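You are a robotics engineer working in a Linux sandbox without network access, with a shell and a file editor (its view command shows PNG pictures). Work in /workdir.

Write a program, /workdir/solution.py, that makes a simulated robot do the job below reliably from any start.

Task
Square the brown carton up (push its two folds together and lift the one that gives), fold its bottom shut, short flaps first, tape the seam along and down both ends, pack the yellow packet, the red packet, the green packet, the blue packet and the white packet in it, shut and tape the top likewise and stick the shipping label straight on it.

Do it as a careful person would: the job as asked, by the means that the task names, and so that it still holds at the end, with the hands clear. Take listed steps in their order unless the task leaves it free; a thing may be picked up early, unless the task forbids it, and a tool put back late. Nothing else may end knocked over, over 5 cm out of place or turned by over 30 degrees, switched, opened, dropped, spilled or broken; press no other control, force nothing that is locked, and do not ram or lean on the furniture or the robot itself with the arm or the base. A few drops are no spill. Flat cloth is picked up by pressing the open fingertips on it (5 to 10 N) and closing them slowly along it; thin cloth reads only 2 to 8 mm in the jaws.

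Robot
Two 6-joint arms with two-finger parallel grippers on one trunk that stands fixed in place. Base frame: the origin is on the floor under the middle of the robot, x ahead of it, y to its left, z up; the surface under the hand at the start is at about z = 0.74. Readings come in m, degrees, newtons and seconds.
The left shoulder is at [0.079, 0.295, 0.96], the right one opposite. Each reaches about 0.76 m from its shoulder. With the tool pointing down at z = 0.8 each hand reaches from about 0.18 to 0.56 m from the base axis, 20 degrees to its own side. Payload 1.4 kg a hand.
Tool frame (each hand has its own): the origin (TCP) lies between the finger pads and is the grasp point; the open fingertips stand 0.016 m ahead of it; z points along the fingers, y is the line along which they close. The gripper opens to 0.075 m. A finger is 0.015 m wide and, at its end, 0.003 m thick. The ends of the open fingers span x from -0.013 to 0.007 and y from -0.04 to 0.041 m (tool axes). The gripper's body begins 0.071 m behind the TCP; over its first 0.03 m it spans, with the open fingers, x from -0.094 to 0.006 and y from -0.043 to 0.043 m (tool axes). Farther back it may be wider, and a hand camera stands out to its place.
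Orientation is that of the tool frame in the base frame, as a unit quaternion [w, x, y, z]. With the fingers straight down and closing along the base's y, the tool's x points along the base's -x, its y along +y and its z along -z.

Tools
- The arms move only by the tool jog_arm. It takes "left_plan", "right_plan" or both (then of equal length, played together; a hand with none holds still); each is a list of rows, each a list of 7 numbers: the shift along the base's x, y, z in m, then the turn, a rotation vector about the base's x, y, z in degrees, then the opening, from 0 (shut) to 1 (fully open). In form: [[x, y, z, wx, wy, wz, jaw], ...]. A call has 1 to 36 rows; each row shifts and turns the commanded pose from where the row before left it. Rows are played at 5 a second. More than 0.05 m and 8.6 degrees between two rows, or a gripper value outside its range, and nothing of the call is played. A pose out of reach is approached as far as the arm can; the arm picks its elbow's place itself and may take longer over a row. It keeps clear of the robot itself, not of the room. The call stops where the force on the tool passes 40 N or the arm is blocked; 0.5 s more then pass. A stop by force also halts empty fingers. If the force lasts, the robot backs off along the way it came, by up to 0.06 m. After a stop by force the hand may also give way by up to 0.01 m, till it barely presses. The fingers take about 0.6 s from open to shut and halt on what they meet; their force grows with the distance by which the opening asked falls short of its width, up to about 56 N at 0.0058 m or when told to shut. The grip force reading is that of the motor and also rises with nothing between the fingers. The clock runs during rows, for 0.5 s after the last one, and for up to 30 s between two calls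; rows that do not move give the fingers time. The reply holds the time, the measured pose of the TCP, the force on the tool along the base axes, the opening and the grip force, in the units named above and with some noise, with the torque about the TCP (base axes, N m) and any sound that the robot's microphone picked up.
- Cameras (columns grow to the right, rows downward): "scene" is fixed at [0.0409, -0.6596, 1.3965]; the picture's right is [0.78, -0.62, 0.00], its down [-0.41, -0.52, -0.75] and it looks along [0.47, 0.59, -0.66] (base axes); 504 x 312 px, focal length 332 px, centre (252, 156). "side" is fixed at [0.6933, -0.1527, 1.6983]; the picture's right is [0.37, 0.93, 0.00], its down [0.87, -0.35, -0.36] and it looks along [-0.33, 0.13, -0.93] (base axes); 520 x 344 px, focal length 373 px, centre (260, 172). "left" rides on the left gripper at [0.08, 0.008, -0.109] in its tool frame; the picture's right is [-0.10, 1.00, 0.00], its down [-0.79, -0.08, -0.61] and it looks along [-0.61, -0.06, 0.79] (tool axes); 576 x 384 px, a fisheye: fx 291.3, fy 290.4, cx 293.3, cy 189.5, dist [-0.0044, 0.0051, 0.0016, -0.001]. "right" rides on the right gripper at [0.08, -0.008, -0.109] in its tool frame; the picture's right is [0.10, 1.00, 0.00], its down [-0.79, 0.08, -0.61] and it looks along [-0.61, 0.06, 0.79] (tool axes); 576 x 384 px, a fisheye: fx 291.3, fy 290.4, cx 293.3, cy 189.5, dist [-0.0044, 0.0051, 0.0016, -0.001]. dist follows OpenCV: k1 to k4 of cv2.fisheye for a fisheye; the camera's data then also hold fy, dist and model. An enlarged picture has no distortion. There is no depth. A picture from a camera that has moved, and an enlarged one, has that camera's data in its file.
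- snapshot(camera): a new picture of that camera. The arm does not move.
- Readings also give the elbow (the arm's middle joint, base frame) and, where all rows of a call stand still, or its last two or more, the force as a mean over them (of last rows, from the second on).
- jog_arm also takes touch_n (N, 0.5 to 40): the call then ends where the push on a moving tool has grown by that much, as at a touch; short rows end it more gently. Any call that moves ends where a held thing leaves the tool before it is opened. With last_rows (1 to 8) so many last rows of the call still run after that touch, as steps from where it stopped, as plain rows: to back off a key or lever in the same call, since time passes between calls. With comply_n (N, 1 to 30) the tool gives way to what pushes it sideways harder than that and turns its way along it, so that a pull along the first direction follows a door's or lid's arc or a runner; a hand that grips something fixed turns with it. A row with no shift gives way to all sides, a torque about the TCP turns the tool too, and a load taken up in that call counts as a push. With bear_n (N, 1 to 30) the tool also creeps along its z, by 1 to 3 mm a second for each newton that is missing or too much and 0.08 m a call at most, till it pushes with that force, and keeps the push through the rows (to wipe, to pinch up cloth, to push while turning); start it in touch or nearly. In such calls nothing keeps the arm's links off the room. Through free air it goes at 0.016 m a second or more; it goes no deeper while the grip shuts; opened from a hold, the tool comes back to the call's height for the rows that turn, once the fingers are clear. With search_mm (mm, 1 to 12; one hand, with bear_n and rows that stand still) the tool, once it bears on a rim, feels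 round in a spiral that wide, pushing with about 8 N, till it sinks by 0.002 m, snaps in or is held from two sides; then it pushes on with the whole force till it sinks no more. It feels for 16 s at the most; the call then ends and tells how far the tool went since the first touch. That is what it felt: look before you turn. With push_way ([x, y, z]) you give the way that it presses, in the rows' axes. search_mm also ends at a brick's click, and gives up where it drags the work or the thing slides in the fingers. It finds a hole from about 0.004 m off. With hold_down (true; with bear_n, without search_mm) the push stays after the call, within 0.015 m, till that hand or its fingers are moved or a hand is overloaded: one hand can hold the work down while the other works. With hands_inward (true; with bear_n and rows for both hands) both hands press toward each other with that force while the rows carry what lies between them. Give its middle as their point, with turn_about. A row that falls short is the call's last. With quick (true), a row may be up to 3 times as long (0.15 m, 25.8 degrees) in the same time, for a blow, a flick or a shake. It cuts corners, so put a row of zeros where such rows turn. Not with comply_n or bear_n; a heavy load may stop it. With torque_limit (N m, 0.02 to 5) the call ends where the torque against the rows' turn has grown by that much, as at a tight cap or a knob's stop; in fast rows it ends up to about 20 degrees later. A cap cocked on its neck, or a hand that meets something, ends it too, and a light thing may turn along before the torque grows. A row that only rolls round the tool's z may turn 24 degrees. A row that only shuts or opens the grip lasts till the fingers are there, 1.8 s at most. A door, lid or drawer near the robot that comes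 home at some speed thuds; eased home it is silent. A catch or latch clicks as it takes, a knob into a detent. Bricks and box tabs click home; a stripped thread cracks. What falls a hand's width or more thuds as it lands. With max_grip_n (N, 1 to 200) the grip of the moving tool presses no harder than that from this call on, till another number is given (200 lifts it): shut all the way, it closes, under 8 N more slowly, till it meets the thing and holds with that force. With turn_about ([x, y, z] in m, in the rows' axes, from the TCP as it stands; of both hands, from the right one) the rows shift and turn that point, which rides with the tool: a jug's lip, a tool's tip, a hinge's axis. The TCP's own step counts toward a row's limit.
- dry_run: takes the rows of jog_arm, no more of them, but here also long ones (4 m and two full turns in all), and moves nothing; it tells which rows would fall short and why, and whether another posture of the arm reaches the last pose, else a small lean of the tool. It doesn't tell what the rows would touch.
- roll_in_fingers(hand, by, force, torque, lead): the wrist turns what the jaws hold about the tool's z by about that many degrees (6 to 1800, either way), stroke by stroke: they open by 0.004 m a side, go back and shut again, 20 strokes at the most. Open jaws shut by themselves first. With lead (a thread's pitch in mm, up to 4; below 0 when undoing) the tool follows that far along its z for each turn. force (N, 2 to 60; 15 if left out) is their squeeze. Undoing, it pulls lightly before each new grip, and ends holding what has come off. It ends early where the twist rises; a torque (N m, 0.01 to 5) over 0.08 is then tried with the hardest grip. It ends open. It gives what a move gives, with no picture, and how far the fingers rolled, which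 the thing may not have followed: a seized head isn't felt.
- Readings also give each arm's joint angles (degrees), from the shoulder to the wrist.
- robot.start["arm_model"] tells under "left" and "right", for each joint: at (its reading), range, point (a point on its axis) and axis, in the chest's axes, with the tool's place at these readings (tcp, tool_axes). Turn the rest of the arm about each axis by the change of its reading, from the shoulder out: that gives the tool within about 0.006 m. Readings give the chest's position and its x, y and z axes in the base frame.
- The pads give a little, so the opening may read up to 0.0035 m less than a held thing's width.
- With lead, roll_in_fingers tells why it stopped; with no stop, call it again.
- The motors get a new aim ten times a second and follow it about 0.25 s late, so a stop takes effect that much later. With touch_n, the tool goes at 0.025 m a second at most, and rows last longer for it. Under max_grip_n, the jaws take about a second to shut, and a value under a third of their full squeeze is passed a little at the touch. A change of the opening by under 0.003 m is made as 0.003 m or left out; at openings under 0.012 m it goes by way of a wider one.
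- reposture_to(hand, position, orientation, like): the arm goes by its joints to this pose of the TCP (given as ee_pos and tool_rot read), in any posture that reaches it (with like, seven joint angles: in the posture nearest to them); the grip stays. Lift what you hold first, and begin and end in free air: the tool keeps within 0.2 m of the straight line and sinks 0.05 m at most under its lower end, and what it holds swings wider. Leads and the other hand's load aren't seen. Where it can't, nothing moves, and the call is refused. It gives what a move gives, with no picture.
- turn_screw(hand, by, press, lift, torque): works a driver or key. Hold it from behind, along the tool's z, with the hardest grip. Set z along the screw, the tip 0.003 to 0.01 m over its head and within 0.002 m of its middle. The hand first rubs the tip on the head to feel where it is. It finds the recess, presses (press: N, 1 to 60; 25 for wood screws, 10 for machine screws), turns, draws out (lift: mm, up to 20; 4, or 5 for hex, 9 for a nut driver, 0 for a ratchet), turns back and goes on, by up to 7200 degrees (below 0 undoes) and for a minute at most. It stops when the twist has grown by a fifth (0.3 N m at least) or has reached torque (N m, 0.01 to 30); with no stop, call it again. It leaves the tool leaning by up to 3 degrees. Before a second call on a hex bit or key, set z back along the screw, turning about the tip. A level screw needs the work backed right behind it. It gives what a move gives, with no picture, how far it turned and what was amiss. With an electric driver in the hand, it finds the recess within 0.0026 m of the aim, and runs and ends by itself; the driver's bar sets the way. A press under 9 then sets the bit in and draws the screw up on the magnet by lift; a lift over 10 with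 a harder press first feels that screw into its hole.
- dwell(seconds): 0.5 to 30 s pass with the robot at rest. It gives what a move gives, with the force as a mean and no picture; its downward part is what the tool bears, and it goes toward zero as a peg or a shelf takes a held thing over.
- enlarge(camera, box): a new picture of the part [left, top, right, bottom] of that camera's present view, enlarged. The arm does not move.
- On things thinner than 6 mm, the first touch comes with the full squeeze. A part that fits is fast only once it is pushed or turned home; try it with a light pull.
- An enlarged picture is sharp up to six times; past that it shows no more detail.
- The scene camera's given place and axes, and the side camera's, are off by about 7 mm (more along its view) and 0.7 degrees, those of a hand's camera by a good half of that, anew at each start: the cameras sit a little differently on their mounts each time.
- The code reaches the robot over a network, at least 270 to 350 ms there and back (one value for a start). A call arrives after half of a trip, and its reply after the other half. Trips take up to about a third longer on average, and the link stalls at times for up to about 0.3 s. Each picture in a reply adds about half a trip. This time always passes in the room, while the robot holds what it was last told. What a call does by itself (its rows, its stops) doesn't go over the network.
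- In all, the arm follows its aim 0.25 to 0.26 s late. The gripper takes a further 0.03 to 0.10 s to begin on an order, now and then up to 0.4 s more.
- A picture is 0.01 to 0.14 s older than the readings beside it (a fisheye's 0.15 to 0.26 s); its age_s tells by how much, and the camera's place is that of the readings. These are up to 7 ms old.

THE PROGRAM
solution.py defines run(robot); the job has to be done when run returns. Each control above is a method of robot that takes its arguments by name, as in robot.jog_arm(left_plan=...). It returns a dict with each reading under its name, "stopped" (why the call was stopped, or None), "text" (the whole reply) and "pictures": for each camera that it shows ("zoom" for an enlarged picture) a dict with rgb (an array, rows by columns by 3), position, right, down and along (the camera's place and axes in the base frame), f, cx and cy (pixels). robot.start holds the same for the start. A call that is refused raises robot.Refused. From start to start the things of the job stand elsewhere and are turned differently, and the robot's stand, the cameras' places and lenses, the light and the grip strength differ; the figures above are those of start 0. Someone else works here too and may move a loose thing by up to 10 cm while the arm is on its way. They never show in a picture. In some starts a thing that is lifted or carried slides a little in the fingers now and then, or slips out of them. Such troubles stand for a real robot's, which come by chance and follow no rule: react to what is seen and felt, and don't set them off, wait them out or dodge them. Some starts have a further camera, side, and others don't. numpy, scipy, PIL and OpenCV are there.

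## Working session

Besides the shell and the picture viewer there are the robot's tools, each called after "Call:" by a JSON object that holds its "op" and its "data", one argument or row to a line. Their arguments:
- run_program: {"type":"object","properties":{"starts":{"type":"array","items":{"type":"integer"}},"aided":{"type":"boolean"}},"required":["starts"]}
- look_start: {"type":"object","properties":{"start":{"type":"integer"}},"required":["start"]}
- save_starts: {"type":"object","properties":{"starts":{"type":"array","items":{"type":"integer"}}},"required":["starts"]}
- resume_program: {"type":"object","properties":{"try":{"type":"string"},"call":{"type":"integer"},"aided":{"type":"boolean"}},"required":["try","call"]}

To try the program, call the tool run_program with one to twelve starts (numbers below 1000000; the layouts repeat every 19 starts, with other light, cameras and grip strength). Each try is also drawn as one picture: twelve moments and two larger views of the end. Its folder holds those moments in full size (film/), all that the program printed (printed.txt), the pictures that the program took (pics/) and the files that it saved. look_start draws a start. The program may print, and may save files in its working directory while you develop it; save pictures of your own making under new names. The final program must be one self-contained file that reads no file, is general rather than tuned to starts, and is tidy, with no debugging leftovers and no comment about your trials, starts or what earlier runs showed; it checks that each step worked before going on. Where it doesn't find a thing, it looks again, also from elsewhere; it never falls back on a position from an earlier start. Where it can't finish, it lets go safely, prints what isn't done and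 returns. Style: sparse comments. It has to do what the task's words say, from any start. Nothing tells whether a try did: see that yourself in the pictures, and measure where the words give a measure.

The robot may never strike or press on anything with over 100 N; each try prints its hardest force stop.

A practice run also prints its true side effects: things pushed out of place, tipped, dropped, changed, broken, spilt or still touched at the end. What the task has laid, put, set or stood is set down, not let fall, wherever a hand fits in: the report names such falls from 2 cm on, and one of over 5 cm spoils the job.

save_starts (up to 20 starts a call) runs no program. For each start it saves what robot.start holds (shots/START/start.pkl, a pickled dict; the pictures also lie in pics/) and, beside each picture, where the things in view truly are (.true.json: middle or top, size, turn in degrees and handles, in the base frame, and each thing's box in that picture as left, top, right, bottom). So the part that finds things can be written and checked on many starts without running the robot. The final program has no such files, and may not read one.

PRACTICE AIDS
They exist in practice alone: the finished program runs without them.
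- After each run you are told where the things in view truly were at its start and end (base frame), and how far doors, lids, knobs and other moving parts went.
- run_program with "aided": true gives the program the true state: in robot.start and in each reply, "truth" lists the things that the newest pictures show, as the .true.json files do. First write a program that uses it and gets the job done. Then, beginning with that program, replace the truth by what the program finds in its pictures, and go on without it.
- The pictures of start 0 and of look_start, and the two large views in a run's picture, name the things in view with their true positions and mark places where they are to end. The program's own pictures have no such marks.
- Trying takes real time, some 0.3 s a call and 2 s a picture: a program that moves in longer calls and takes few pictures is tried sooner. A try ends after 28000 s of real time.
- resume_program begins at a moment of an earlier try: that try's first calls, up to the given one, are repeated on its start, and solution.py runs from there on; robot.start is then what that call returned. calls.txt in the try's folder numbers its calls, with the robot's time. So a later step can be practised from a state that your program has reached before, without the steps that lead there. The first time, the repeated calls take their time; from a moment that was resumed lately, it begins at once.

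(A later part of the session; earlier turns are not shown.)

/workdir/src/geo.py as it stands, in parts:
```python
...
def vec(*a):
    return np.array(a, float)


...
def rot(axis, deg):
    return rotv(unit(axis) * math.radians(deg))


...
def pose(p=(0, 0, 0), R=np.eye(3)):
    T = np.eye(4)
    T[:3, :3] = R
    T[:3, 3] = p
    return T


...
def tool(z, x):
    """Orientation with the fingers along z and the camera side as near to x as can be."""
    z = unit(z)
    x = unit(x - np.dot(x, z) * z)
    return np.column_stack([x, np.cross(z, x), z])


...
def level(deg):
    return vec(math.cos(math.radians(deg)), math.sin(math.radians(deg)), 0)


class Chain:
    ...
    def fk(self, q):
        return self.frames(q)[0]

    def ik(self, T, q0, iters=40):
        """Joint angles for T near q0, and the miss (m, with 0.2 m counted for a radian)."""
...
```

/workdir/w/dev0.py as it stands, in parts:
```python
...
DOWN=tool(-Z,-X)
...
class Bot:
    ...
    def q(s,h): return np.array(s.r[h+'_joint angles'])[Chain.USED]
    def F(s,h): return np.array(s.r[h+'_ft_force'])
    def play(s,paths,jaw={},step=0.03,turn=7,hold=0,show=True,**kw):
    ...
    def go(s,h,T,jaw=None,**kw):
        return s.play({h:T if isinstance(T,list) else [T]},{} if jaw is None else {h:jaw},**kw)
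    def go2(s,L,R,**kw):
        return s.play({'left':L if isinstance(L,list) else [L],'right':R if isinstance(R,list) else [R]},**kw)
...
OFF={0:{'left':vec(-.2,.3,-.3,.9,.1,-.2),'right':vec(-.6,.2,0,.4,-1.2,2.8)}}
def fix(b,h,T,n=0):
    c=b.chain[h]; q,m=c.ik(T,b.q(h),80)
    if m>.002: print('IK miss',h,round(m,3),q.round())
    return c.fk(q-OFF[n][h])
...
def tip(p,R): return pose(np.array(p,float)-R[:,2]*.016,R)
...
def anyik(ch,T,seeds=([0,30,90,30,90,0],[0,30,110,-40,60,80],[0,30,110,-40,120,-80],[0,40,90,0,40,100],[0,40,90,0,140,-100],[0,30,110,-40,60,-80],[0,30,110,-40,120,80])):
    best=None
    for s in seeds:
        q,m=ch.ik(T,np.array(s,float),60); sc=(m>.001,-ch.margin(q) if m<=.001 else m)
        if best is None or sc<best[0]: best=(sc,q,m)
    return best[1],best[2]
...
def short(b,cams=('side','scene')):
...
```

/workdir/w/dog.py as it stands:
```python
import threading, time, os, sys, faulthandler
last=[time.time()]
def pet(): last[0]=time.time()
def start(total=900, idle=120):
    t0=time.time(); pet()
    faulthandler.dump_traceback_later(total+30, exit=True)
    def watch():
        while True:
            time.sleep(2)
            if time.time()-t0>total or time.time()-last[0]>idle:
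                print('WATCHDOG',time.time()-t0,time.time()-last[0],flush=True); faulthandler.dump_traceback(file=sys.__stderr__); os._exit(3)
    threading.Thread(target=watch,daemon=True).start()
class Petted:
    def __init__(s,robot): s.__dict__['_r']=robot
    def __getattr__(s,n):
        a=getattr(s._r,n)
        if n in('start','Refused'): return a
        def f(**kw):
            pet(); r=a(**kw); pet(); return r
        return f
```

View /workdir/runs/027_start0/film.png

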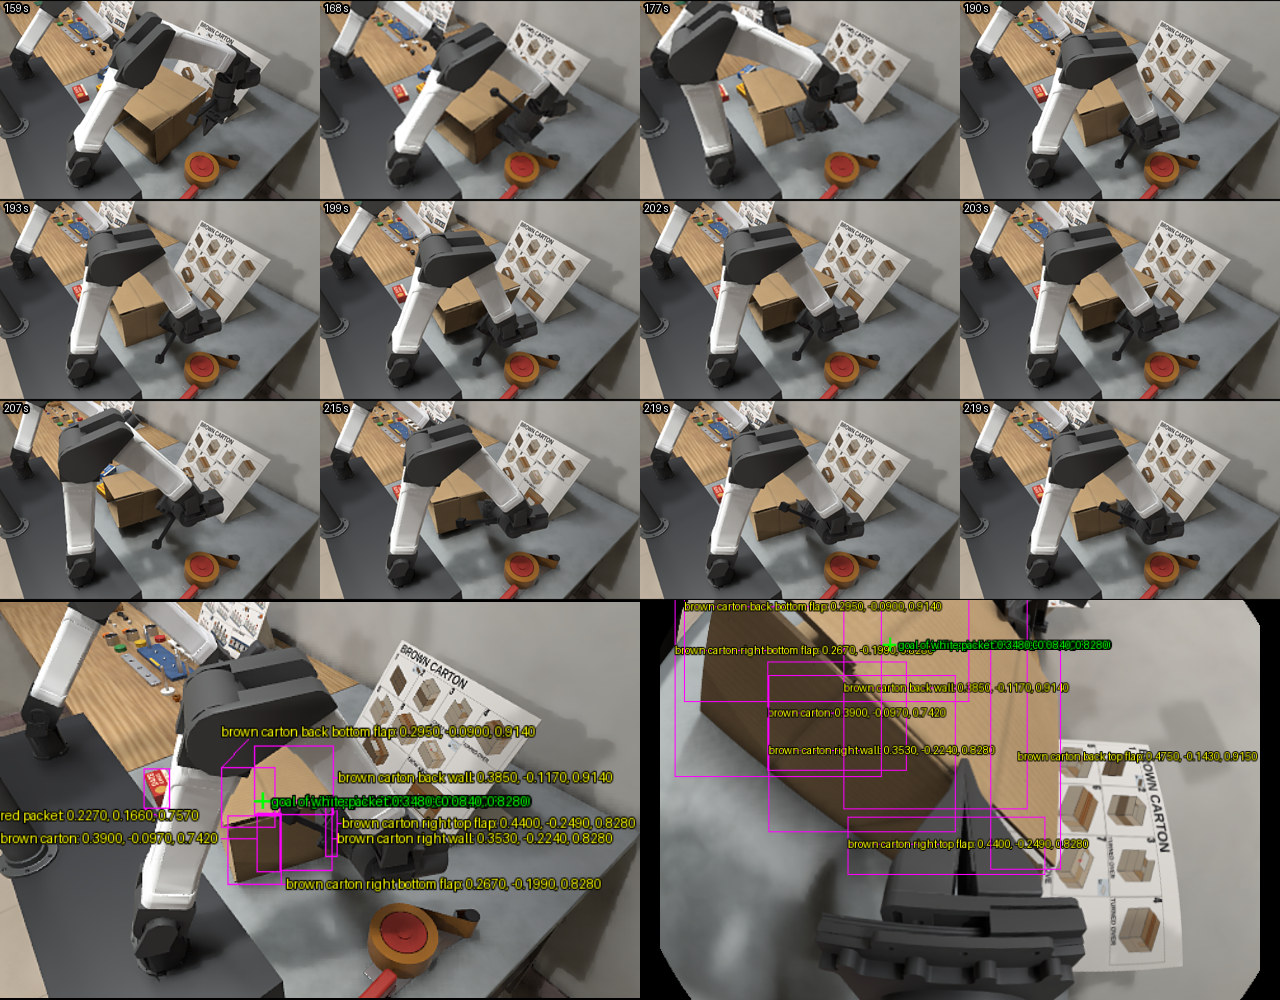

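```bash
cd /workdir
cat > solution.py <<'E'
import sys; sys.path.insert(0,'/workdir/w')
from dev0 import *
def run(robot):
    sys.stdout=open('log.txt','w',buffering=1)
    b=Bot(robot,600)
    b.jaw={'left':0,'right':0}
    L=lambda x,y,z:fix(b,'left',tip(vec(x,y,z),rot(Z,-40)@DOWN))
    b.go('right',pose(vec(.36,-.31,.85),DOWN),show=False)
    b.go('left',L(.38,-.01,.80),show=False)
    b.go('left',L(.38,-.01,.733),step=.006,hold=2)
    for jaw in (0,.5):
      for spin,tilts in((0,(-30,-20,-10,0,10,20,30)),(90,(-20,-12,-6,0,6,12))):
        if jaw and spin==0: tilts=(-20,0,20)
        for t in tilts:
            Rr=rot(Y,t)@rot(Z,spin)@DOWN; x=.37-.001*t
            lift=abs(math.sin(math.radians(t)))*.0375*jaw if spin else 0
            R=lambda y,z:fix(b,'right',tip(vec(x,y,z+lift),Rr))
            b.go('right',R(-.31,.79),jaw,show=False); b.go('right',R(-.31,.739-abs(t)*.0002),step=.01,show=False)
            out=[]
            for y in (-.28,-.34):
                b.go('right',R(y,.739-abs(t)*.0002),step=.01,hold=1,show=False)
                T=b.T('right'); out.append((round((T[1,3]-b.cmd['right'][1,3])*1000),b.F('right')))
            print('jaw',jaw,'spin',spin,'tilt',t,'normal in tool',(Rr.T@-Z).round(2),out)
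            b.go('right',R(-.33,.79),show=False)
E
cd w; python3 fake0.py 0 2>&1 | tail -3; grep "miss\|reach" /tmp/fk/log.txt
```

```text
(no output)
```

Call:
{"op": "run_program", "data": {
  "starts": [0],
  "aided": true
}}

```text
start 0: the program ran to its end; ended at 210 s after 113 calls; force stops 27, the hardest at 55 N; side effects: none; picture: runs/028_start0/film.png
truly, at the start (base frame, m): brown carton middle [0.377, -0.099, 0.742], turned -89.0 degrees; yellow packet middle [0.328, 0.108, 0.757], turned 93.0 degrees; brown carton inside top [0.332, -0.1, 0.828], turned -89.0 degrees; red packet middle [0.227, 0.166, 0.757], turned 83.0 degrees; green packet middle [0.424, 0.13, 0.757], turned -78.0 degrees; blue packet middle [0.408, 0.246, 0.757], turned 23.0 degrees; white packet middle [0.558, 0.033, 0.757], turned -92.0 degrees; shipping label middle [0.582, 0.194, 0.815], turned -97.0 degrees; brown carton left bottom flap middle [0.286, -0.066, 0.749], turned to 0.0 degrees (shut 90.0, open 0.0); brown carton front bottom flap middle [0.283, -0.101, 0.742], turned to 0.0 degrees (shut 90.0, open 0.0); brown carton left wall middle [0.376, -0.064, 0.749], turned to 2.0 degrees (shut 90.0, open 0.0); brown carton back bottom flap middle [0.286, -0.271, 0.752], turned to 0.0 degrees (shut 90.0, open 0.0); brown carton left top flap middle [0.466, -0.062, 0.749], turned to 0.0 degrees (shut 90.0, open 0.0); label feeder middle [0.608, 0.191, 0.777], turned -97.0 degrees; brown carton front top flap middle [0.471, -0.097, 0.742], turned to 0.0 degrees (shut 90.0, open 0.0); brown carton back wall middle [0.38, -0.269, 0.752], turned to 178.0 degrees (shut 90.0, open 0.0)
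truly, at the end (base frame, m): brown carton middle [0.346, -0.128, 0.742], turned -85.0 degrees; yellow packet middle [0.328, 0.108, 0.757], turned 93.0 degrees; brown carton inside top [0.301, -0.132, 0.828], turned -85.0 degrees; red packet middle [0.227, 0.166, 0.757], turned 83.0 degrees; green packet middle [0.424, 0.13, 0.757], turned -78.0 degrees; blue packet middle [0.408, 0.246, 0.757], turned 23.0 degrees; white packet middle [0.558, 0.033, 0.757], turned -92.0 degrees; shipping label middle [0.582, 0.194, 0.815], turned -97.0 degrees; brown carton back wall middle [0.362, -0.297, 0.752], turned to 178.0 degrees (shut 90.0, open 0.0); brown carton left wall middle [0.343, -0.093, 0.749], turned to 2.0 degrees (shut 90.0, open 0.0); brown carton left top flap middle [0.432, -0.085, 0.748], turned to 0.3 degrees (shut 90.0, open 0.0); brown carton back bottom flap middle [0.268, -0.306, 0.752], turned to 0.0 degrees (shut 90.0, open 0.0); brown carton back top flap middle [0.455, -0.288, 0.752], turned to 0.0 degrees (shut 90.0, open 0.0); brown carton front top flap middle [0.439, -0.119, 0.742], turned to -0.0 degrees (shut 90.0, open 0.0); brown carton left bottom flap middle [0.253, -0.102, 0.748], turned to 0.3 degrees (shut 90.0, open 0.0); red tape gun middle [0.341, -0.483, 0.769], turned 4.0 degrees
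truly, parts that move: brown carton left bottom flap turns from 90 (shut) to 0 (open) degrees: 0 at the start, 0 to 0.3 on the way, 0.3 at the end; brown carton front bottom flap turns from 90 (shut) to 0 (open) degrees: 0 at the start, 0 to 0 on the way, -0 at the end; brown carton left wall turns from 90 (shut) to 0 (open) degrees: 2 at the start, 2 to 2 on the way, 2 at the end; brown carton back bottom flap turns from 90 (shut) to 0 (open) degrees: 0 at the start, 0 to 0 on the way, 0 at the end; brown carton left top flap turns from 90 (shut) to 0 (open) degrees: 0 at the start, 0 to 0.3 on the way, 0.3 at the end; brown carton front top flap turns from 90 (shut) to 0 (open) degrees: 0 at the start, 0 to 0.1 on the way, -0 at the end; brown carton back wall turns from 90 (shut) to 0 (open) degrees: 178 at the start, 178 to 178 on the way, 178 at the end; brown carton back top flap turns from 90 (shut) to 0 (open) degrees: 0 at the start, 0 to 0 on the way, 0 at the end
```

```bash
cd /workdir; cat $(./last)/log.txt
```

```text
t9 l p[ 0.378 -0.012  0.763] e[-3.  1. 14.] er0.6 F[ 2.5 -2.2 20.3] o0.0000 g38 q[44 61 63 56 90  4]
STOP stopped in row 6 (right hand): the force on the tool passed its limit at 49 N (the readings are from after the stop); the commanded pose is now the measured one
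STOP stopped in row 5 (right hand): the force on the tool passed its limit at 55 N (the readings are from after the stop); the commanded pose is now the measured one
STOP stopped in row 4 (right hand): the force on the tool passed its limit at 41 N (the readings are from after the stop); the commanded pose is now the measured one
jaw 0 spin 0 tilt -30 normal in tool [0.5  0.   0.87] [(0, array([-0.4,  1. ,  6.3])), (0, array([-0.3, -0.1,  7.9]))]
STOP stopped in row 6 (right hand): the force on the tool passed its limit at 50 N (the readings are from after the stop); the commanded pose is now the measured one
STOP stopped in row 5 (right hand): the force on the tool passed its limit at 42 N (the readings are from after the stop); the commanded pose is now the measured one
STOP stopped in row 4 (right hand): the force on the tool passed its limit at 52 N (the readings are from after the stop); the commanded pose is now the measured one
jaw 0 spin 0 tilt -20 normal in tool [0.34 0.   0.94] [(0, array([-5.4, -0.7, 16.9])), (0, array([-5.2,  0.3, 20.1]))]
jaw 0 spin 0 tilt -10 normal in tool [0.17 0.   0.98] [(-27, array([-3.6, -6.2, 35.4])), (22, array([-1.1,  6.8, 33. ]))]
jaw 0 spin 0 tilt 0 normal in tool [0. 0. 1.] [(-26, array([ 2.3, -6.1, 25.2])), (23, array([ 0.3,  9.4, 29.2]))]
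jaw 0 spin 0 tilt 10 normal in tool [-0.17  0.    0.98] [(-25, array([ 3.9, -7.3, 23.3])), (25, array([ 4.9,  7.4, 28.7]))]
jaw 0 spin 0 tilt 20 normal in tool [-0.34  0.    0.94] [(-21, array([ 4.7, -6. , 19. ])), (23, array([ 0.7,  9. , 17.7]))]
jaw 0 spin 0 tilt 30 normal in tool [-0.5   0.    0.87] [(-17, array([ 4. , -4.3,  9.3])), (14, array([-1.4,  4.9, 11.2]))]
STOP stopped in row 6 (right hand): the force on the tool passed its limit at 44 N (the readings are from after the stop); the commanded pose is now the measured one
STOP stopped in row 3 (right hand): the force on the tool passed its limit at 46 N (the readings are from after the stop); the commanded pose is now the measured one
jaw 0 spin 90 tilt -20 normal in tool [0.   0.34 0.94] [(-30, array([-14.1,  -3.9,  32.1])), (0, array([-4.5,  1.7, 12.8]))]
STOP stopped in row 6 (right hand): the force on the tool passed its limit at 52 N (the readings are from after the stop); the commanded pose is now the measured one
STOP stopped in row 4 (right hand): the force on the tool passed its limit at 54 N (the readings are from after the stop); the commanded pose is now the measured one
jaw 0 spin 90 tilt -12 normal in tool [0.   0.21 0.98] [(-26, array([-9. , -1.8, 32.3])), (0, array([-6.3,  3.3, 18.1]))]
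STOP stopped in row 6 (right hand): the force on the tool passed its limit at 43 N (the readings are from after the stop); the commanded pose is now the measured one
STOP stopped in row 8 (right hand): the force on the tool passed its limit at 44 N (the readings are from after the stop); the commanded pose is now the measured one
jaw 0 spin 90 tilt -6 normal in tool [0.   0.1  0.99] [(-20, array([-2.5, -7. , 14.6])), (0, array([-1.4,  0.7, 18. ]))]
STOP stopped in row 7 (right hand): the force on the tool passed its limit at 46 N (the readings are from after the stop); the commanded pose is now the measured one
jaw 0 spin 90 tilt 0 normal in tool [0. 0. 1.] [(-28, array([-2.6, -6.3, 18.1])), (0, array([-1.5,  2.7, 18. ]))]
STOP stopped in row 8 (right hand): the force on the tool passed its limit at 44 N (the readings are from after the stop); the commanded pose is now the measured one
jaw 0 spin 90 tilt 6 normal in tool [-0.   -0.1   0.99] [(-28, array([-0.8, -5.6, 20.9])), (0, array([ 1.5,  2.9, 18.4]))]
STOP stopped in row 8 (right hand): the force on the tool passed its limit at 43 N (the readings are from after the stop); the commanded pose is now the measured one
jaw 0 spin 90 tilt 12 normal in tool [-0.   -0.21  0.98] [(-29, array([ 2.4, -4.9, 22.2])), (0, array([ 1.9,  3.3, 17.1]))]
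STOP stopped in row 6 (right hand): the force on the tool passed its limit at 51 N (the readings are from after the stop); the commanded pose is now the measured one
STOP stopped in row 4 (right hand): the force on the tool passed its limit at 54 N (the readings are from after the stop); the commanded pose is now the measured one
STOP stopped in row 5 (right hand): the force on the tool passed its limit at 55 N (the readings are from after the stop); the commanded pose is now the measured one
jaw 0.5 spin 0 tilt -20 normal in tool [0.34 0.   0.94] [(0, array([-5.5, -0.9, 18.1])), (0, array([-6. ,  0.5, 18.8]))]
jaw 0.5 spin 0 tilt 0 normal in tool [0. 0. 1.] [(-26, array([ 4.6, -9.1, 31.3])), (22, array([ 0.5,  9.1, 29. ]))]
jaw 0.5 spin 0 tilt 20 normal in tool [-0.34  0.    0.94] [(-15, array([ 4.8, -6.2, 21. ])), (17, array([ 4. ,  6.8, 12.9]))]
STOP stopped in row 6 (right hand): the force on the tool passed its limit at 49 N (the readings are from after the stop); the commanded pose is now the measured one
STOP stopped in row 4 (right hand): the force on the tool passed its limit at 55 N (the readings are from after the stop); the commanded pose is now the measured one
jaw 0.5 spin 90 tilt -20 normal in tool [0.   0.34 0.94] [(-26, array([-7.7, -3. , 29.4])), (0, array([-8.7,  3.6, 23. ]))]
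STOP stopped in row 6 (right hand): the force on the tool passed its limit at 49 N (the readings are from after the stop); the commanded pose is now the measured one
STOP stopped in row 4 (right hand): the force on the tool passed its limit at 50 N (the readings are from after the stop); the commanded pose is now the measured one
jaw 0.5 spin 90 tilt -12 normal in tool [0.   0.21 0.98] [(-25, array([-5.1, -1.7, 30.5])), (0, array([-4.5,  3.8, 20.2]))]
STOP stopped in row 6 (right hand): the force on the tool passed its limit at 42 N (the readings are from after the stop); the commanded pose is now the measured one
STOP stopped in row 8 (right hand): the force on the tool passed its limit at 46 N (the readings are from after the stop); the commanded pose is now the measured one
jaw 0.5 spin 90 tilt -6 normal in tool [0.   0.1  0.99] [(-21, array([-1.5, -6.5, 14.6])), (0, array([-0.9,  2.8, 20.3]))]
STOP stopped in row 6 (right hand): the force on the tool passed its limit at 49 N (the readings are from after the stop); the commanded pose is now the measured one
jaw 0.5 spin 90 tilt 0 normal in tool [0. 0. 1.] [(-26, array([-4.1, -5.1, 22.6])), (0, array([-1.3,  2.8, 19. ]))]
STOP stopped in row 8 (right hand): the force on the tool passed its limit at 45 N (the readings are from after the stop); the commanded pose is now the measured one
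jaw 0.5 spin 90 tilt 6 normal in tool [-0.   -0.1   0.99] [(-27, array([-2.1, -6. , 19.7])), (0, array([-1.2,  2.6, 18.4]))]
STOP stopped in row 8 (right hand): the force on the tool passed its limit at 47 N (the readings are from after the stop); the commanded pose is now the measured one
jaw 0.5 spin 90 tilt 12 normal in tool [-0.   -0.21  0.98] [(-27, array([ 2.4, -4. , 23.2])), (0, array([ 1.9,  3. , 18.4]))]
```

```bash
cd /workdir; cat > solution.py <<'E'
import sys; sys.path.insert(0,'/workdir/w')
from dev0 import *
def run(robot):
    sys.stdout=open('log.txt','w',buffering=1)
    b=Bot(robot,600,'026_start0')
    c=vec(.393,-.13,.829); u=level(-103); v=np.cross(Z,u)
    def sq(c,half,gam,phi,s):
        out=[]
        for h,sg in(('left',1),('right',-1)):
            a=v*math.cos(math.radians(phi))-Z*math.sin(math.radians(phi))
            z=sg*u*math.cos(math.radians(gam))+a*math.sin(math.radians(gam))
            out.append(fix(b,h,tip(c-sg*u*half,tool(z,s*a))))
        return out
    def go(seq,**kw):
        P=[sq(*s) for s in seq]; b.go2([p[0] for p in P],[p[1] for p in P],**kw)
    for jaw,gam,phi,s in((0,20,60,1),(1,20,60,1),(0,10,50,1),(1,10,50,1),(1,20,60,-1),(0,20,60,-1)):
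        b.jaw={'left':jaw,'right':jaw}
        print('TEST',jaw,gam,phi,s)
        a=(gam,phi,s)
        go([(c+Z*.02,.155,*a)],show=False); go([(c,.135,*a)],show=False)
        go([(c,.114,*a)],step=.005,hold=1)
        go([(c+Z*.025,.114,*a)],step=.008,hold=1); T=short(b,('side',))
        go([(c+Z*.002,.114,*a)],step=.008,show=False); go([(c,.15,*a)],step=.01,show=False)
E
cd w; python3 fake0.py 0 2>&1 | tail -3; grep "miss\|reach" /tmp/fk/log.txt; grep -v "   C" /tmp/fk/log.txt
```

```text
IK miss right 0.082 [ -29.   20.  135.   43.   18. -118.]
   >> ['right hand out of reach: row 11 miss 0.010 q [ -29.   19.  135.   43.   19. -118.]']
IK miss right 0.033 [ -25.   21.  141.   24.   17. -118.]
   >> ['right hand out of reach: row 1 miss 0.004 q [ -27.   19.  137.   37.   19. -118.]']
IK miss right 0.07 [ -28.   23.  137.   35.   18. -118.]
   >> ['right hand out of reach: row 3 miss 0.005 q [ -26.   21.  140.   28.   19. -118.]']
IK miss right 0.082 [ -29.   20.  135.   43.   18. -118.]
   >> ['right hand out of reach: row 1 miss 0.010 q [ -29.   19.  135.   43.   19. -118.]']
IK miss right 0.033 [ -25.   21.  141.   24.   17. -118.]
   >> ['right hand out of reach: row 1 miss 0.004 q [ -27.   19.  137.   37.   19. -118.]']
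IK miss right 0.07 [ -28.   23.  137.   35.   18. -118.]
   >> ['right hand out of reach: row 3 miss 0.005 q [ -26.   21.  140.   28.   19. -118.]']
IK miss right 0.244 [ -32.   33.  124.   78.   14. -118.]
   >> ['right hand out of reach: row 4 miss 0.004 q [ -29.   27.  130.   58.   16. -118.]']
IK miss right 0.198 [ -28.   34.  130.   59.   11. -118.]
   >> ['right hand out of reach: row 1 miss 0.009 q [ -27.   33.  130.   58.   12. -118.]']
IK miss right 0.121 [ -23.   30.  137.   34.    8. -118.]
   >> ['right hand out of reach: row 1 miss 0.004 q [ -26.   33.  131.   55.   12. -118.]']
IK miss right 0.121 [ -23.   24.  137.   40.    8. -118.]
   >> ['right hand out of reach: row 1 miss 0.004 q [ -25.   31.  132.   52.   11. -118.]']
IK miss right 0.121 [ -23.   30.  137.   34.    8. -118.]
   >> ['right hand out of reach: row 1 miss 0.004 q [ -24.   30.  134.   46.   10. -118.]']
IK miss right 0.234 [ -31.   36.  126.   71.   13. -118.]
   >> ['right hand out of reach: row 1 miss 0.009 q [ -26.   32.  131.   56.   12. -118.]']
IK miss right 0.244 [ -32.   33.  124.   78.   14. -118.]
   >> ['right hand out of reach: row 1 miss 0.009 q [ -29.   33.  127.   68.   13. -118.]']
IK miss right 0.198 [ -28.   34.  130.   59.   11. -118.]
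   >> ['right hand out of reach: row 1 miss 0.005 q [ -28.   33.  128.   63.   13. -118.]']
IK miss right 0.121 [ -23.   30.  137.   34.    8. -118.]
   >> ['right hand out of reach: row 1 miss 0.003 q [ -27.   33.  129.   60.   12. -118.]']
IK miss right 0.121 [ -23.   24.  137.   40.    8. -118.]
   >> ['right hand out of reach: row 1 miss 0.005 q [ -26.   30.  131.   56.   11. -118.]']
IK miss right 0.121 [ -23.   30.  137.   34.    8. -118.]
   >> ['right hand out of reach: row 1 miss 0.004 q [ -25.   30.  132.   51.   11. -118.]']
IK miss right 0.235 [ -31.   36.  126.   71.   13. -118.]
   >> ['right hand out of reach: row 1 miss 0.007 q [ -27.   32.  130.   59.   12. -118.]']
IK miss left 0.518 [  15.   50.  136.  -43.   21. -118.]
IK miss left 0.5 [  18.   57.  132.  -50.   22. -118.]
IK miss left 0.481 [  21.   59.  129.  -54.   24. -118.]
IK miss left 0.481 [  21.   53.  132.  -51.   24. -118.]
IK miss left 0.481 [  21.   58.  130.  -54.   24. -118.]
IK miss left 0.516 [  16.   55.  133.  -46.   21. -118.]
IK miss left 0.521 [  15.   50.  136.  -42.   20. -118.]
IK miss left 0.5 [  18.   57.  132.  -50.   22. -118.]
IK miss left 0.481 [  21.   59.  129.  -54.   24. -118.]
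IK miss left 0.481 [  21.   53.  132.  -51.   24. -118.]
IK miss left 0.481 [  21.   58.  130.  -54.   24. -118.]
IK miss left 0.516 [  16.   55.  133.  -46.   21. -118.]
TEST 0 20 60 1
IK miss right 0.082 [ -29.   20.  135.   43.   18. -118.]
   >> ['right hand out of reach: row 11 miss 0.010 q [ -29.   19.  135.   43.   19. -118.]']
IK miss right 0.033 [ -25.   21.  141.   24.   17. -118.]
   >> ['right hand out of reach: row 1 miss 0.004 q [ -27.   19.  137.   37.   19. -118.]']
t5 l p[ 0.419 -0.005  0.837] e[-0.  0.  0.] er0.0 F[0 0 0] o0.0000 g0 q[ 24  36 123 -30  27 -68]
t5 r p[ 0.364 -0.255  0.833] e[-0. -0.  0.] er0.0 F[0 0 0] o0.0000 g0 q[ -20   17  147    5   19 -114]
t7 l p[ 0.419 -0.005  0.862] e[-0.  0. -0.] er0.0 F[0 0 0] o0.0000 g0 q[ 24  31 123 -25  27 -68]
t7 r p[ 0.364 -0.255  0.858] e[-0.  0. -0.] er0.0 F[0 0 0] o0.0000 g0 q[ -20   11  146   13   19 -114]
IK miss right 0.07 [ -28.   23.  137.   35.   18. -118.]
   >> ['right hand out of reach: row 3 miss 0.005 q [ -26.   21.  140.   28.   19. -118.]']
TEST 1 20 60 1
IK miss right 0.082 [ -29.   20.  135.   43.   18. -118.]
   >> ['right hand out of reach: row 1 miss 0.010 q [ -29.   19.  135.   43.   19. -118.]']
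IK miss right 0.033 [ -25.   21.  141.   24.   17. -118.]
   >> ['right hand out of reach: row 1 miss 0.004 q [ -27.   19.  137.   37.   19. -118.]']
t12 l p[ 0.419 -0.005  0.837] e[-0.  0.  0.] er0.0 F[0 0 0] o0.0750 g0 q[ 24  36 123 -30  27 -68]
t12 r p[ 0.364 -0.255  0.833] e[-0. -0.  0.] er0.0 F[0 0 0] o0.0750 g0 q[ -20   17  147    5   19 -114]
t14 l p[ 0.419 -0.005  0.862] e[-0.  0. -0.] er0.0 F[0 0 0] o0.0750 g0 q[ 24  31 123 -25  27 -68]
t14 r p[ 0.364 -0.255  0.858] e[-0.  0. -0.] er0.0 F[0 0 0] o0.0750 g0 q[ -20   11  146   13   19 -114]
IK miss right 0.07 [ -28.   23.  137.   35.   18. -118.]
   >> ['right hand out of reach: row 3 miss 0.005 q [ -26.   21.  140.   28.   19. -118.]']
TEST 0 10 50 1
IK miss right 0.244 [ -32.   33.  124.   78.   14. -118.]
   >> ['right hand out of reach: row 4 miss 0.004 q [ -29.   27.  130.   58.   16. -118.]']
IK miss right 0.198 [ -28.   34.  130.   59.   11. -118.]
   >> ['right hand out of reach: row 1 miss 0.009 q [ -27.   33.  130.   58.   12. -118.]']
IK miss right 0.121 [ -23.   30.  137.   34.    8. -118.]
   >> ['right hand out of reach: row 1 miss 0.004 q [ -26.   33.  131.   55.   12. -118.]']
t17 l p[0.423 0.012 0.834] e[0. 0. 0.] er0.0 F[0 0 0] o0.0000 g0 q[ 19  43 125 -47  15 -71]
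t17 r p[ 0.321 -0.255  0.838] e[0. 0. 0.] er0.0 F[0 0 0] o0.0000 g0 q[ -26   33  131   55   12 -118]
IK miss right 0.121 [ -23.   24.  137.   40.    8. -118.]
   >> ['right hand out of reach: row 1 miss 0.004 q [ -25.   31.  132.   52.   11. -118.]']
t17 l p[0.422 0.008 0.84 ] e[0. 0. 0.] er0.0 F[0 0 0] o0.0000 g0 q[ 20  42 125 -48  15 -70]
t17 r p[ 0.325 -0.252  0.841] e[0. 0. 0.] er0.0 F[0 0 0] o0.0000 g0 q[ -25   31  132   52   11 -118]
IK miss right 0.121 [ -23.   30.  137.   34.    8. -118.]
   >> ['right hand out of reach: row 1 miss 0.004 q [ -24.   30.  134.   46.   10. -118.]']
IK miss right 0.234 [ -31.   36.  126.   71.   13. -118.]
   >> ['right hand out of reach: row 1 miss 0.009 q [ -26.   32.  131.   56.   12. -118.]']
TEST 1 10 50 1
IK miss right 0.244 [ -32.   33.  124.   78.   14. -118.]
   >> ['right hand out of reach: row 1 miss 0.009 q [ -29.   33.  127.   68.   13. -118.]']
IK miss right 0.198 [ -28.   34.  130.   59.   11. -118.]
   >> ['right hand out of reach: row 1 miss 0.005 q [ -28.   33.  128.   63.   13. -118.]']
IK miss right 0.121 [ -23.   30.  137.   34.    8. -118.]
   >> ['right hand out of reach: row 1 miss 0.003 q [ -27.   33.  129.   60.   12. -118.]']
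t18 l p[0.425 0.017 0.839] e[0. 0. 0.] er0.0 F[0 0 0] o0.0750 g0 q[ 19  42 125 -44  14 -72]
t18 r p[ 0.319 -0.259  0.846] e[0. 0. 0.] er0.0 F[0 0 0] o0.0750 g0 q[ -27   33  129   60   12 -118]
IK miss right 0.121 [ -23.   24.  137.   40.    8. -118.]
   >> ['right hand out of reach: row 1 miss 0.005 q [ -26.   30.  131.   56.   11. -118.]']
t18 l p[0.423 0.012 0.844] e[0. 0. 0.] er0.0 F[0 0 0] o0.0750 g0 q[ 20  41 125 -46  15 -71]
t18 r p[ 0.323 -0.255  0.847] e[0. 0. 0.] er0.0 F[0 0 0] o0.0750 g0 q[ -26   30  131   56   11 -118]
IK miss right 0.121 [ -23.   30.  137.   34.    8. -118.]
   >> ['right hand out of reach: row 1 miss 0.004 q [ -25.   30.  132.   51.   11. -118.]']
IK miss right 0.235 [ -31.   36.  126.   71.   13. -118.]
   >> ['right hand out of reach: row 1 miss 0.007 q [ -27.   32.  130.   59.   12. -118.]']
TEST 1 20 60 -1
IK miss left 0.518 [  15.   50.  136.  -43.   21. -118.]
IK miss left 0.5 [  18.   57.  132.  -50.   22. -118.]
IK miss left 0.481 [  21.   59.  129.  -54.   24. -118.]
t26 l p[0.397 0.023 0.741] e[-0. -0.  0.] er0.0 F[0 0 0] o0.0750 g0 q[  21   58  130  -55   24 -118]
t26 r p[ 0.36  -0.252  0.83 ] e[-0. -0.  0.] er0.0 F[0 0 0] o0.0750 g0 q[-25  42 130  14  19  49]
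IK miss left 0.481 [  21.   53.  132.  -51.   24. -118.]
t28 l p[0.397 0.024 0.766] e[-0.  0. -0.] er0.0 F[0 0 0] o0.0750 g0 q[  21   52  132  -52   24 -118]
t28 r p[ 0.359 -0.252  0.855] e[-0.  0. -0.] er0.0 F[0 0 0] o0.0750 g0 q[-25  37 131  18  19  49]
IK miss left 0.481 [  21.   58.  130.  -54.   24. -118.]
IK miss left 0.516 [  16.   55.  133.  -46.   21. -118.]
TEST 0 20 60 -1
IK miss left 0.521 [  15.   50.  136.  -42.   20. -118.]
IK miss left 0.5 [  18.   57.  132.  -50.   22. -118.]
IK miss left 0.481 [  21.   59.  129.  -54.   24. -118.]
t35 l p[0.397 0.023 0.741] e[-0. -0.  0.] er0.0 F[0 0 0] o0.0000 g0 q[  21   58  130  -55   24 -118]
t35 r p[ 0.36  -0.252  0.83 ] e[-0. -0.  0.] er0.0 F[0 0 0] o0.0000 g0 q[-25  42 130  14  19  49]
IK miss left 0.481 [  21.   53.  132.  -51.   24. -118.]
t37 l p[0.397 0.024 0.766] e[-0.  0. -0.] er0.0 F[0 0 0] o0.0000 g0 q[  21   52  132  -52   24 -118]
t37 r p[ 0.359 -0.252  0.855] e[-0.  0. -0.] er0.0 F[0 0 0] o0.0000 g0 q[-25  37 131  18  19  49]
IK miss left 0.481 [  21.   58.  130.  -54.   24. -118.]
IK miss left 0.516 [  16.   55.  133.  -46.   21. -118.]
```

```bash
cd /workdir; cat >> w/dev0.py <<'E'
def fixq(b,h,T,n=0):
    c=b.chain[h]; q,m=c.ik(T,b.q(h),80)
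    if m>.001: q,m=anyik(c,T)
    if m>.002: print('IK miss',h,round(m,3),q.round())
    return q-OFF[n][h]
def jgo(b,goals,n=12,**kw):
    P={}
    for h,T in goals.items():
        c=b.chain[h]; q1=fixq(b,h,T); q0=c.ik(b.cmd[h],b.q(h))[0]
        P[h]=[c.fk(q0+(q1-q0)*s) for s in np.linspace(0,1,n+1)[1:]]
    return b.play(P,**kw)
E
cat > solution.py <<'E'
import sys; sys.path.insert(0,'/workdir/w')
from dev0 import *
def run(robot):
    sys.stdout=open('log.txt','w',buffering=1)
    b=Bot(robot,600,'026_start0')
    c=vec(.393,-.13,.829); u=level(-103); v=np.cross(Z,u)
    def sq(c,half,gam,phi,s):
        out={}
        for h,sg in(('left',1),('right',-1)):
            a=v*math.cos(math.radians(phi))-Z*math.sin(math.radians(phi))
            z=sg*u*math.cos(math.radians(gam))+a*math.sin(math.radians(gam))
            out[h]=tip(c-sg*u*half,tool(z,s*a))
        return out
    def go(*a,**kw):
        P=sq(*a); b.play({h:[fix(b,h,P[h])] for h in P},**kw)
    for jaw,gam,phi,s in((0,20,40,1),(1,20,40,1),(1,20,50,-1),(0,20,50,-1),(0,10,40,-1),(1,10,40,-1)):
        b.jaw={'left':jaw,'right':jaw}
        print('TEST',jaw,gam,phi,s)
        a=(gam,phi,s)
        jgo(b,sq(c+Z*.03,.148,*a),show=False); go(c,.135,*a,show=False)
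        go(c,.114,*a,step=.005,hold=1)
        go(c+Z*.025,.114,*a,step=.008,hold=1); T=short(b,('side',))
        go(c+Z*.002,.114,*a,step=.008,show=False); go(c+Z*.0,.142,*a,step=.01,show=False); go(c+Z*.03,.148,*a,show=False)
E
cd w; python3 fake0.py 0 2>&1 | tail -3; grep "miss\|reach\|TEST" /tmp/fk/log.txt | head -20
```

```text
TEST 0 20 40 1
IK miss right 0.096 [ -30.   14.  148.   21.   13. -118.]
   >> ['right hand out of reach: row 24 miss 0.009 q [ -29.   13.  148.   21.   14. -118.]']
IK miss right 0.049 [ -27.   21.  153.   -4.   13. -118.]
   >> ['right hand out of reach: row 2 miss 0.006 q [ -27.   18.  152.    4.   14. -118.]']
IK miss right 0.074 [ -28.   21.  151.    5.   13. -118.]
   >> ['right hand out of reach: row 4 miss 0.009 q [ -28.   21.  151.    4.   14. -118.]']
IK miss right 0.096 [ -30.   14.  148.   21.   13. -118.]
   >> ['right hand out of reach: row 1 miss 0.005 q [ -28.   17.  150.   13.   14. -118.]']
TEST 1 20 40 1
IK miss right 0.096 [ -30.   14.  148.   21.   13. -118.]
   >> ['right hand out of reach: row 4 miss 0.003 q [ -28.   16.  149.   15.   14. -118.]']
IK miss right 0.049 [ -27.   21.  153.   -4.   13. -118.]
   >> ['right hand out of reach: row 1 miss 0.004 q [ -27.   18.  151.    6.   14. -118.]']
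IK miss right 0.074 [ -28.   21.  151.    5.   13. -118.]
   >> ['right hand out of reach: row 4 miss 0.009 q [ -28.   21.  151.    4.   14. -118.]']
IK miss right 0.096 [ -30.   14.  148.   21.   13. -118.]
   >> ['right hand out of reach: row 1 miss 0.005 q [ -28.   17.  150.   13.   14. -118.]']
TEST 1 20 50 -1
TEST 0 20 50 -1
```

```bash
cd /workdir; sed -i 's/tool(z,s\*a))/tool(z,(s if sg>0 else -1)*a))/; s/(0,20,40,1),(1,20,40,1),(1,20,50,-1),(0,20,50,-1)/(0,20,50,1),(1,20,50,1),(1,20,50,-1),(0,20,50,-1)/' solution.py; cd w; python3 fake0.py 0 2>&1 | tail -3; grep "miss\|reach\|TEST" /tmp/fk/log.txt | head -20
```

```text
TEST 0 20 50 1
TEST 1 20 50 1
TEST 1 20 50 -1
TEST 0 20 50 -1
TEST 0 10 40 -1
TEST 1 10 40 -1
```

Call:
{"op": "resume_program", "data": {
  "try": "026_start0",
  "call": 103,
  "aided": true
}}

```text
start 0: the program ran to its end; ended at 273 s after 48 calls; force stops 0; side effects: ct gun is still touched; picture: runs/029_start0/film.png
truly, at the start (base frame, m): brown carton middle [0.377, -0.099, 0.742], turned -89.0 degrees; yellow packet middle [0.328, 0.108, 0.757], turned 93.0 degrees; brown carton inside top [0.332, -0.1, 0.828], turned -89.0 degrees; red packet middle [0.227, 0.166, 0.757], turned 83.0 degrees; green packet middle [0.424, 0.13, 0.757], turned -78.0 degrees; blue packet middle [0.408, 0.246, 0.757], turned 23.0 degrees; white packet middle [0.558, 0.033, 0.757], turned -92.0 degrees; shipping label middle [0.582, 0.194, 0.815], turned -97.0 degrees; brown carton left bottom flap middle [0.286, -0.066, 0.749], turned to 0.0 degrees (shut 90.0, open 0.0); brown carton front bottom flap middle [0.283, -0.101, 0.742], turned to 0.0 degrees (shut 90.0, open 0.0); brown carton left wall middle [0.376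, -0.064, 0.749], turned to 2.0 degrees (shut 90.0, open 0.0); brown carton back bottom flap middle [0.286, -0.271, 0.752], turned to 0.0 degrees (shut 90.0, open 0.0); brown carton left top flap middle [0.466, -0.062, 0.749], turned to 0.0 degrees (shut 90.0, open 0.0); label feeder middle [0.608, 0.191, 0.777], turned -97.0 degrees; brown carton front top flap middle [0.471, -0.097, 0.742], turned to 0.0 degrees (shut 90.0, open 0.0); brown carton back wall middle [0.38, -0.269, 0.752], turned to 178.0 degrees (shut 90.0, open 0.0)
truly, at the end (base frame, m): brown carton middle [0.447, -0.142, 0.742], turned -104.0 degrees; yellow packet middle [0.329, 0.114, 0.757], turned 92.0 degrees; red packet middle [0.227, 0.166, 0.757], turned 83.0 degrees; green packet middle [0.413, 0.114, 0.757], turned -99.0 degrees; blue packet middle [0.408, 0.246, 0.757], turned 23.0 degrees; white packet middle [0.566, 0.053, 0.757], turned -99.0 degrees; shipping label middle [0.582, 0.194, 0.815], turned -97.0 degrees; brown carton left bottom flap middle [0.389, -0.009, 0.829], turned to 7.1 degrees (shut 90.0, open 0.0); brown carton right wall middle [0.416, -0.262, 0.829], turned to 88.3 degrees (shut 90.0, open 0.0); brown carton left wall middle [0.477, -0.026, 0.829], turned to 88.3 degrees (shut 90.0, open 0.0); brown carton right bottom flap middle [0.329, -0.24, 0.828], turned to -0.4 degrees (shut 90.0, open 0.0); brown carton right top flap middle [0.503, -0.284, 0.828], turned to -0.0 degrees (shut 90.0, open 0.0); brown carton left top flap middle [0.564, -0.049, 0.829], turned to 1.3 degrees (shut 90.0, open 0.0); brown carton back wall middle [0.446, -0.146, 0.915], turned to 91.7 degrees (shut 90.0, open 0.0); brown carton back bottom flap middle [0.355, -0.123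, 0.915], turned to 0.0 degrees (shut 90.0, open 0.0); brown carton front bottom flap middle [0.356, -0.118, 0.742], turned to 0.1 degrees (shut 90.0, open 0.0)
truly, parts that move: brown carton left bottom flap turns from 90 (shut) to 0 (open) degrees: 0 at the start, 0 to 21 on the way, 7.1 at the end; brown carton front bottom flap turns from 90 (shut) to 0 (open) degrees: 0 at the start, -2.9 to 1 on the way, 0.1 at the end; brown carton left wall turns from 90 (shut) to 0 (open) degrees: 2 at the start, 2 to 112.3 on the way, 88.3 at the end; brown carton back bottom flap turns from 90 (shut) to 0 (open) degrees: 0 at the start, 0 to 0 on the way, 0 at the end; brown carton left top flap turns from 90 (shut) to 0 (open) degrees: 0 at the start, 0 to 1.4 on the way, 1.3 at the end; brown carton front top flap turns from 90 (shut) to 0 (open) degrees: 0 at the start, 0 to 0 on the way, 0 at the end; brown carton back wall turns from 90 (shut) to 0 (open) degrees: 178 at the start, 67.7 to 178 on the way, 91.7 at the end; brown carton right wall turns from 90 (shut) to 0 (open) degrees: 92.5 at the start, 53 to 112.3 on the way, 88.3 at the end
```

```bash
cd /workdir; cat $(./last)/log.txt
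```

```text
TEST 0 20 50 1
t195 l p[0.431 0.005 0.837] e[13. 10.  0.] er3.7 F[ 0.2 14.4  5.4] o0.0000 g41 q[ 24  37 128 -44  31 -72]
t195 r p[ 0.359 -0.256  0.827] e[-0. -4. -2.] er0.9 F[ -1.8 -12.1  -5.1] o0.0000 g41 q[-26  42 134   2  17  47]
t197 l p[0.428 0.002 0.855] e[10.  7. -7.] er3.7 F[ 4.5  2.7 -4.7] o0.0000 g42 q[ 24  32 128 -39  32 -71]
t197 r p[ 0.361 -0.255  0.851] e[ 1. -2. -2.] er1.2 F[ 0.4 -6.7 -6.1] o0.0000 g41 q[-25  36 134   6  17  48]
   C [0.411, -0.103, 0.756] -105.0 7 {'right': [0.374, -0.242, 0.853], 'left': [0.435, -0.008, 0.826], 'back': [0.399, -0.147, 0.923]} {'backW': 113, 'leftW': 67, 'rightW': 67}
TEST 1 20 50 1
t209 l p[0.437 0.003 0.85 ] e[19.  8. 14.] er5.6 F[-1.2 26.4 16.3] o0.0743 g0 q[ 23  36 128 -47  30 -72]
t209 r p[ 0.361 -0.256  0.843] e[ 1. -4. 14.] er4.4 F[ -2.8 -14.6   2.5] o0.0748 g0 q[-26  41 134   1  12  49]
t211 l p[0.427 0.002 0.853] e[10.  7. -8.] er3.8 F[ 1.5  2.8 -5.4] o0.0750 g0 q[ 25  32 129 -39  32 -71]
t211 r p[ 0.36  -0.254  0.85 ] e[ 0. -1. -4.] er1.0 F[ 2.2 -4.  -6. ] o0.0750 g0 q[-25  36 135   6  17  49]
   C [0.416, -0.146, 0.766] -110.0 11 {'right': [0.382, -0.249, 0.831], 'left': [0.462, -0.023, 0.874], 'back': [0.428, -0.125, 0.938]} {'backW': 71, 'leftW': 109, 'rightW': 109}
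TEST 1 20 50 -1
t228 l p[0.417 0.006 0.868] e[-0. 11. 32.] er9.8 F[-0.3 22.1 22.2] o0.0737 g0 q[ 18  52 111 -42  17 101]
t228 r p[ 0.362 -0.257  0.828] e[ 2. -4. -0.] er1.3 F[  2.3 -13.6  -5.9] o0.0750 g2 q[-26  42 134   0  16  50]
t229 l p[0.419 0.003 0.871] e[ 1.  8. 10.] er3.7 F[ 6.6 12.7 -0.3] o0.0748 g0 q[ 18  49 113 -35  21 101]
t229 r p[ 0.365 -0.258  0.853] e[ 6. -6. -1.] er1.5 F[  2.4 -13.4  -5.2] o0.0750 g1 q[-25  36 134   3  16  51]
   C [0.438, -0.125, 0.756] -109.0 6 {'right': [0.397, -0.249, 0.855], 'left': [0.476, -0.02, 0.829], 'back': [0.434, -0.143, 0.928]} {'backW': 103, 'leftB': 17, 'leftW': 77, 'rightW': 77}
   >> ['the right forearm leant on something, up to 4 N']
TEST 0 20 50 -1
t241 l p[0.423 0.004 0.838] e[6. 9. 2.] er1.1 F[ 3.7 15.2  5. ] o0.0000 g42 q[ 18  53 112 -36  24 101]
t241 r p[ 0.36  -0.257  0.823] e[ 0. -4. -6.] er2.1 F[ -1.7 -13.6  -5.9] o0.0000 g44 q[-26  41 134   0  18  48]
t243 l p[0.427 0.003 0.855] e[ 9.  8. -6.] er2.3 F[ 4.4 13.2 -5.2] o0.0000 g42 q[ 18  50 113 -33  26 101]
t243 r p[ 0.363 -0.256  0.847] e[ 3. -4. -7.] er3.0 F[ -0.4 -12.7  -6. ] o0.0000 g43 q[-25  35 135   2  18  50]
   C [0.443, -0.108, 0.76] -108.0 7 {'right': [0.403, -0.254, 0.847], 'left': [0.48, -0.024, 0.836], 'back': [0.44, -0.17, 0.922]} {'backW': 114, 'frontB': -3, 'leftB': 11, 'leftW': 66, 'rightW': 66}
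   >> ['the right forearm leant on something, up to 5 N']
   >> ['the right forearm leant on something, up to 8 N']
TEST 0 10 40 -1
STOP stopped in row 10 (right hand): the arm was blocked (forearm on something outside); the commanded pose is now the measured one
   >> ['the right forearm leant on something, up to 46 N', 'hardest press of base, trunk or arm so far: 46 N']
STOP stopped in row 2 (right hand): the arm was blocked (forearm on something outside); the commanded pose is now the measured one
   >> ['the right forearm leant on something, up to 44 N', 'hardest press of base, trunk or arm so far: 46 N']
STOP stopped in row 5 (right hand): the arm was blocked (forearm on something outside); the commanded pose is now the measured one
   >> ['the right forearm leant on something, up to 29 N', 'hardest press of base, trunk or arm so far: 46 N']
t254 l p[0.424 0.019 0.85 ] e[0. 0. 0.] er0.0 F[ 1.9 -1.5 -3.8] o0.0000 g42 q[ 16  56 108 -37  15  97]
t254 r p[ 0.36  -0.284  0.864] e[0. 0. 0.] er0.0 F[ 3.1 -1.8  3.9] o0.0000 g43 q[-29  48 112  57  14  -2]
   >> ['the right forearm leant on something, up to 35 N', 'hardest press of base, trunk or arm so far: 46 N']
t256 l p[0.422 0.003 0.86 ] e[3. 7. 2.] er0.9 F[-2.3 15.1  5. ] o0.0000 g42 q[ 18  57 107 -48  14 104]
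t256 r p[ 0.365 -0.261  0.862] e[ 6. -8. 10.] er2.6 F[-1.  -5.2 25.3] o0.0000 g43 q[-25  48 116  46   8   5]
   C [0.45, -0.125, 0.742] -107.0 0 {'right': [0.41, -0.254, 0.827], 'left': [0.483, -0.021, 0.828], 'back': [0.442, -0.15, 0.913]} {'backW': 99, 'leftB': 12, 'leftW': 81, 'rightW': 81}
STOP stopped in row 2 (right hand): the arm was blocked (forearm on something outside); the commanded pose is now the measured one
   >> ['the right forearm leant on something, up to 46 N', 'hardest press of base, trunk or arm so far: 46 N']
STOP stopped in row 3 (right hand): the arm was blocked (forearm on something outside); the commanded pose is now the measured one
   >> ['the right forearm leant on something, up to 45 N', 'hardest press of base, trunk or arm so far: 46 N']
STOP stopped in row 1 (right hand): the arm was blocked (forearm on something outside); the commanded pose is now the measured one
   >> ['the right forearm leant on something, up to 43 N', 'hardest press of base, trunk or arm so far: 46 N']
TEST 1 10 40 -1
STOP stopped in row 9 (right hand): the arm was blocked (forearm on something outside); the commanded pose is now the measured one
   >> ['the right forearm leant on something, up to 46 N', 'hardest press of base, trunk or arm so far: 46 N']
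STOP stopped in row 2 (right hand): the arm was blocked (forearm on something outside); the commanded pose is now the measured one
   >> ['the right forearm leant on something, up to 44 N', 'hardest press of base, trunk or arm so far: 46 N']
STOP stopped in row 6 (right hand): the arm was blocked (forearm on something outside); the commanded pose is now the measured one
   >> ['the right forearm leant on something, up to 45 N', 'hardest press of base, trunk or arm so far: 46 N']
t266 l p[0.425 0.011 0.856] e[0. 0. 0.] er0.0 F[-0.3 -2.1 -1.5] o0.0745 g0 q[ 17  59 106 -52  12 103]
t266 r p[ 0.376 -0.277  0.867] e[0. 0. 0.] er0.0 F[-0.6  4.9  9. ] o0.0750 g0 q[-27  49 108  58  10  -6]
STOP stopped in row 6 (right hand): the arm was blocked (forearm on something outside); the commanded pose is now the measured one
   >> ['the right forearm leant on something, up to 46 N', 'hardest press of base, trunk or arm so far: 46 N']
t268 l p[0.417 0.004 0.858] e[0. 0. 0.] er0.0 F[-1.   1.5 -0.9] o0.0750 g1 q[ 18  58 108 -51  13 104]
t268 r p[ 0.373 -0.268  0.863] e[0. 0. 0.] er0.0 F[-0.4  3.1 14.3] o0.0750 g0 q[-26  48 113  49   8   1]
   C [0.446, -0.142, 0.742] -105.0 0 {'right': [0.414, -0.262, 0.829], 'left': [0.476, -0.026, 0.829], 'back': [0.444, -0.146, 0.916]} {'backW': 92, 'leftB': 7, 'leftW': 88, 'rightW': 88}
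STOP stopped in row 4 (right hand): the arm was blocked (forearm on something outside); the commanded pose is now the measured one
   >> ['the right forearm leant on something, up to 46 N', 'hardest press of base, trunk or arm so far: 46 N']
STOP stopped in row 4 (right hand): the arm was blocked (forearm on something outside); the commanded pose is now the measured one
   >> ['the right forearm leant on something, up to 45 N', 'hardest press of base, trunk or arm so far: 46 N']
STOP stopped in row 2 (right hand): the arm was blocked (forearm on something outside); the commanded pose is now the measured one
   >> ['the right forearm leant on something, up to 46 N', 'hardest press of base, trunk or arm so far: 46 N']
```

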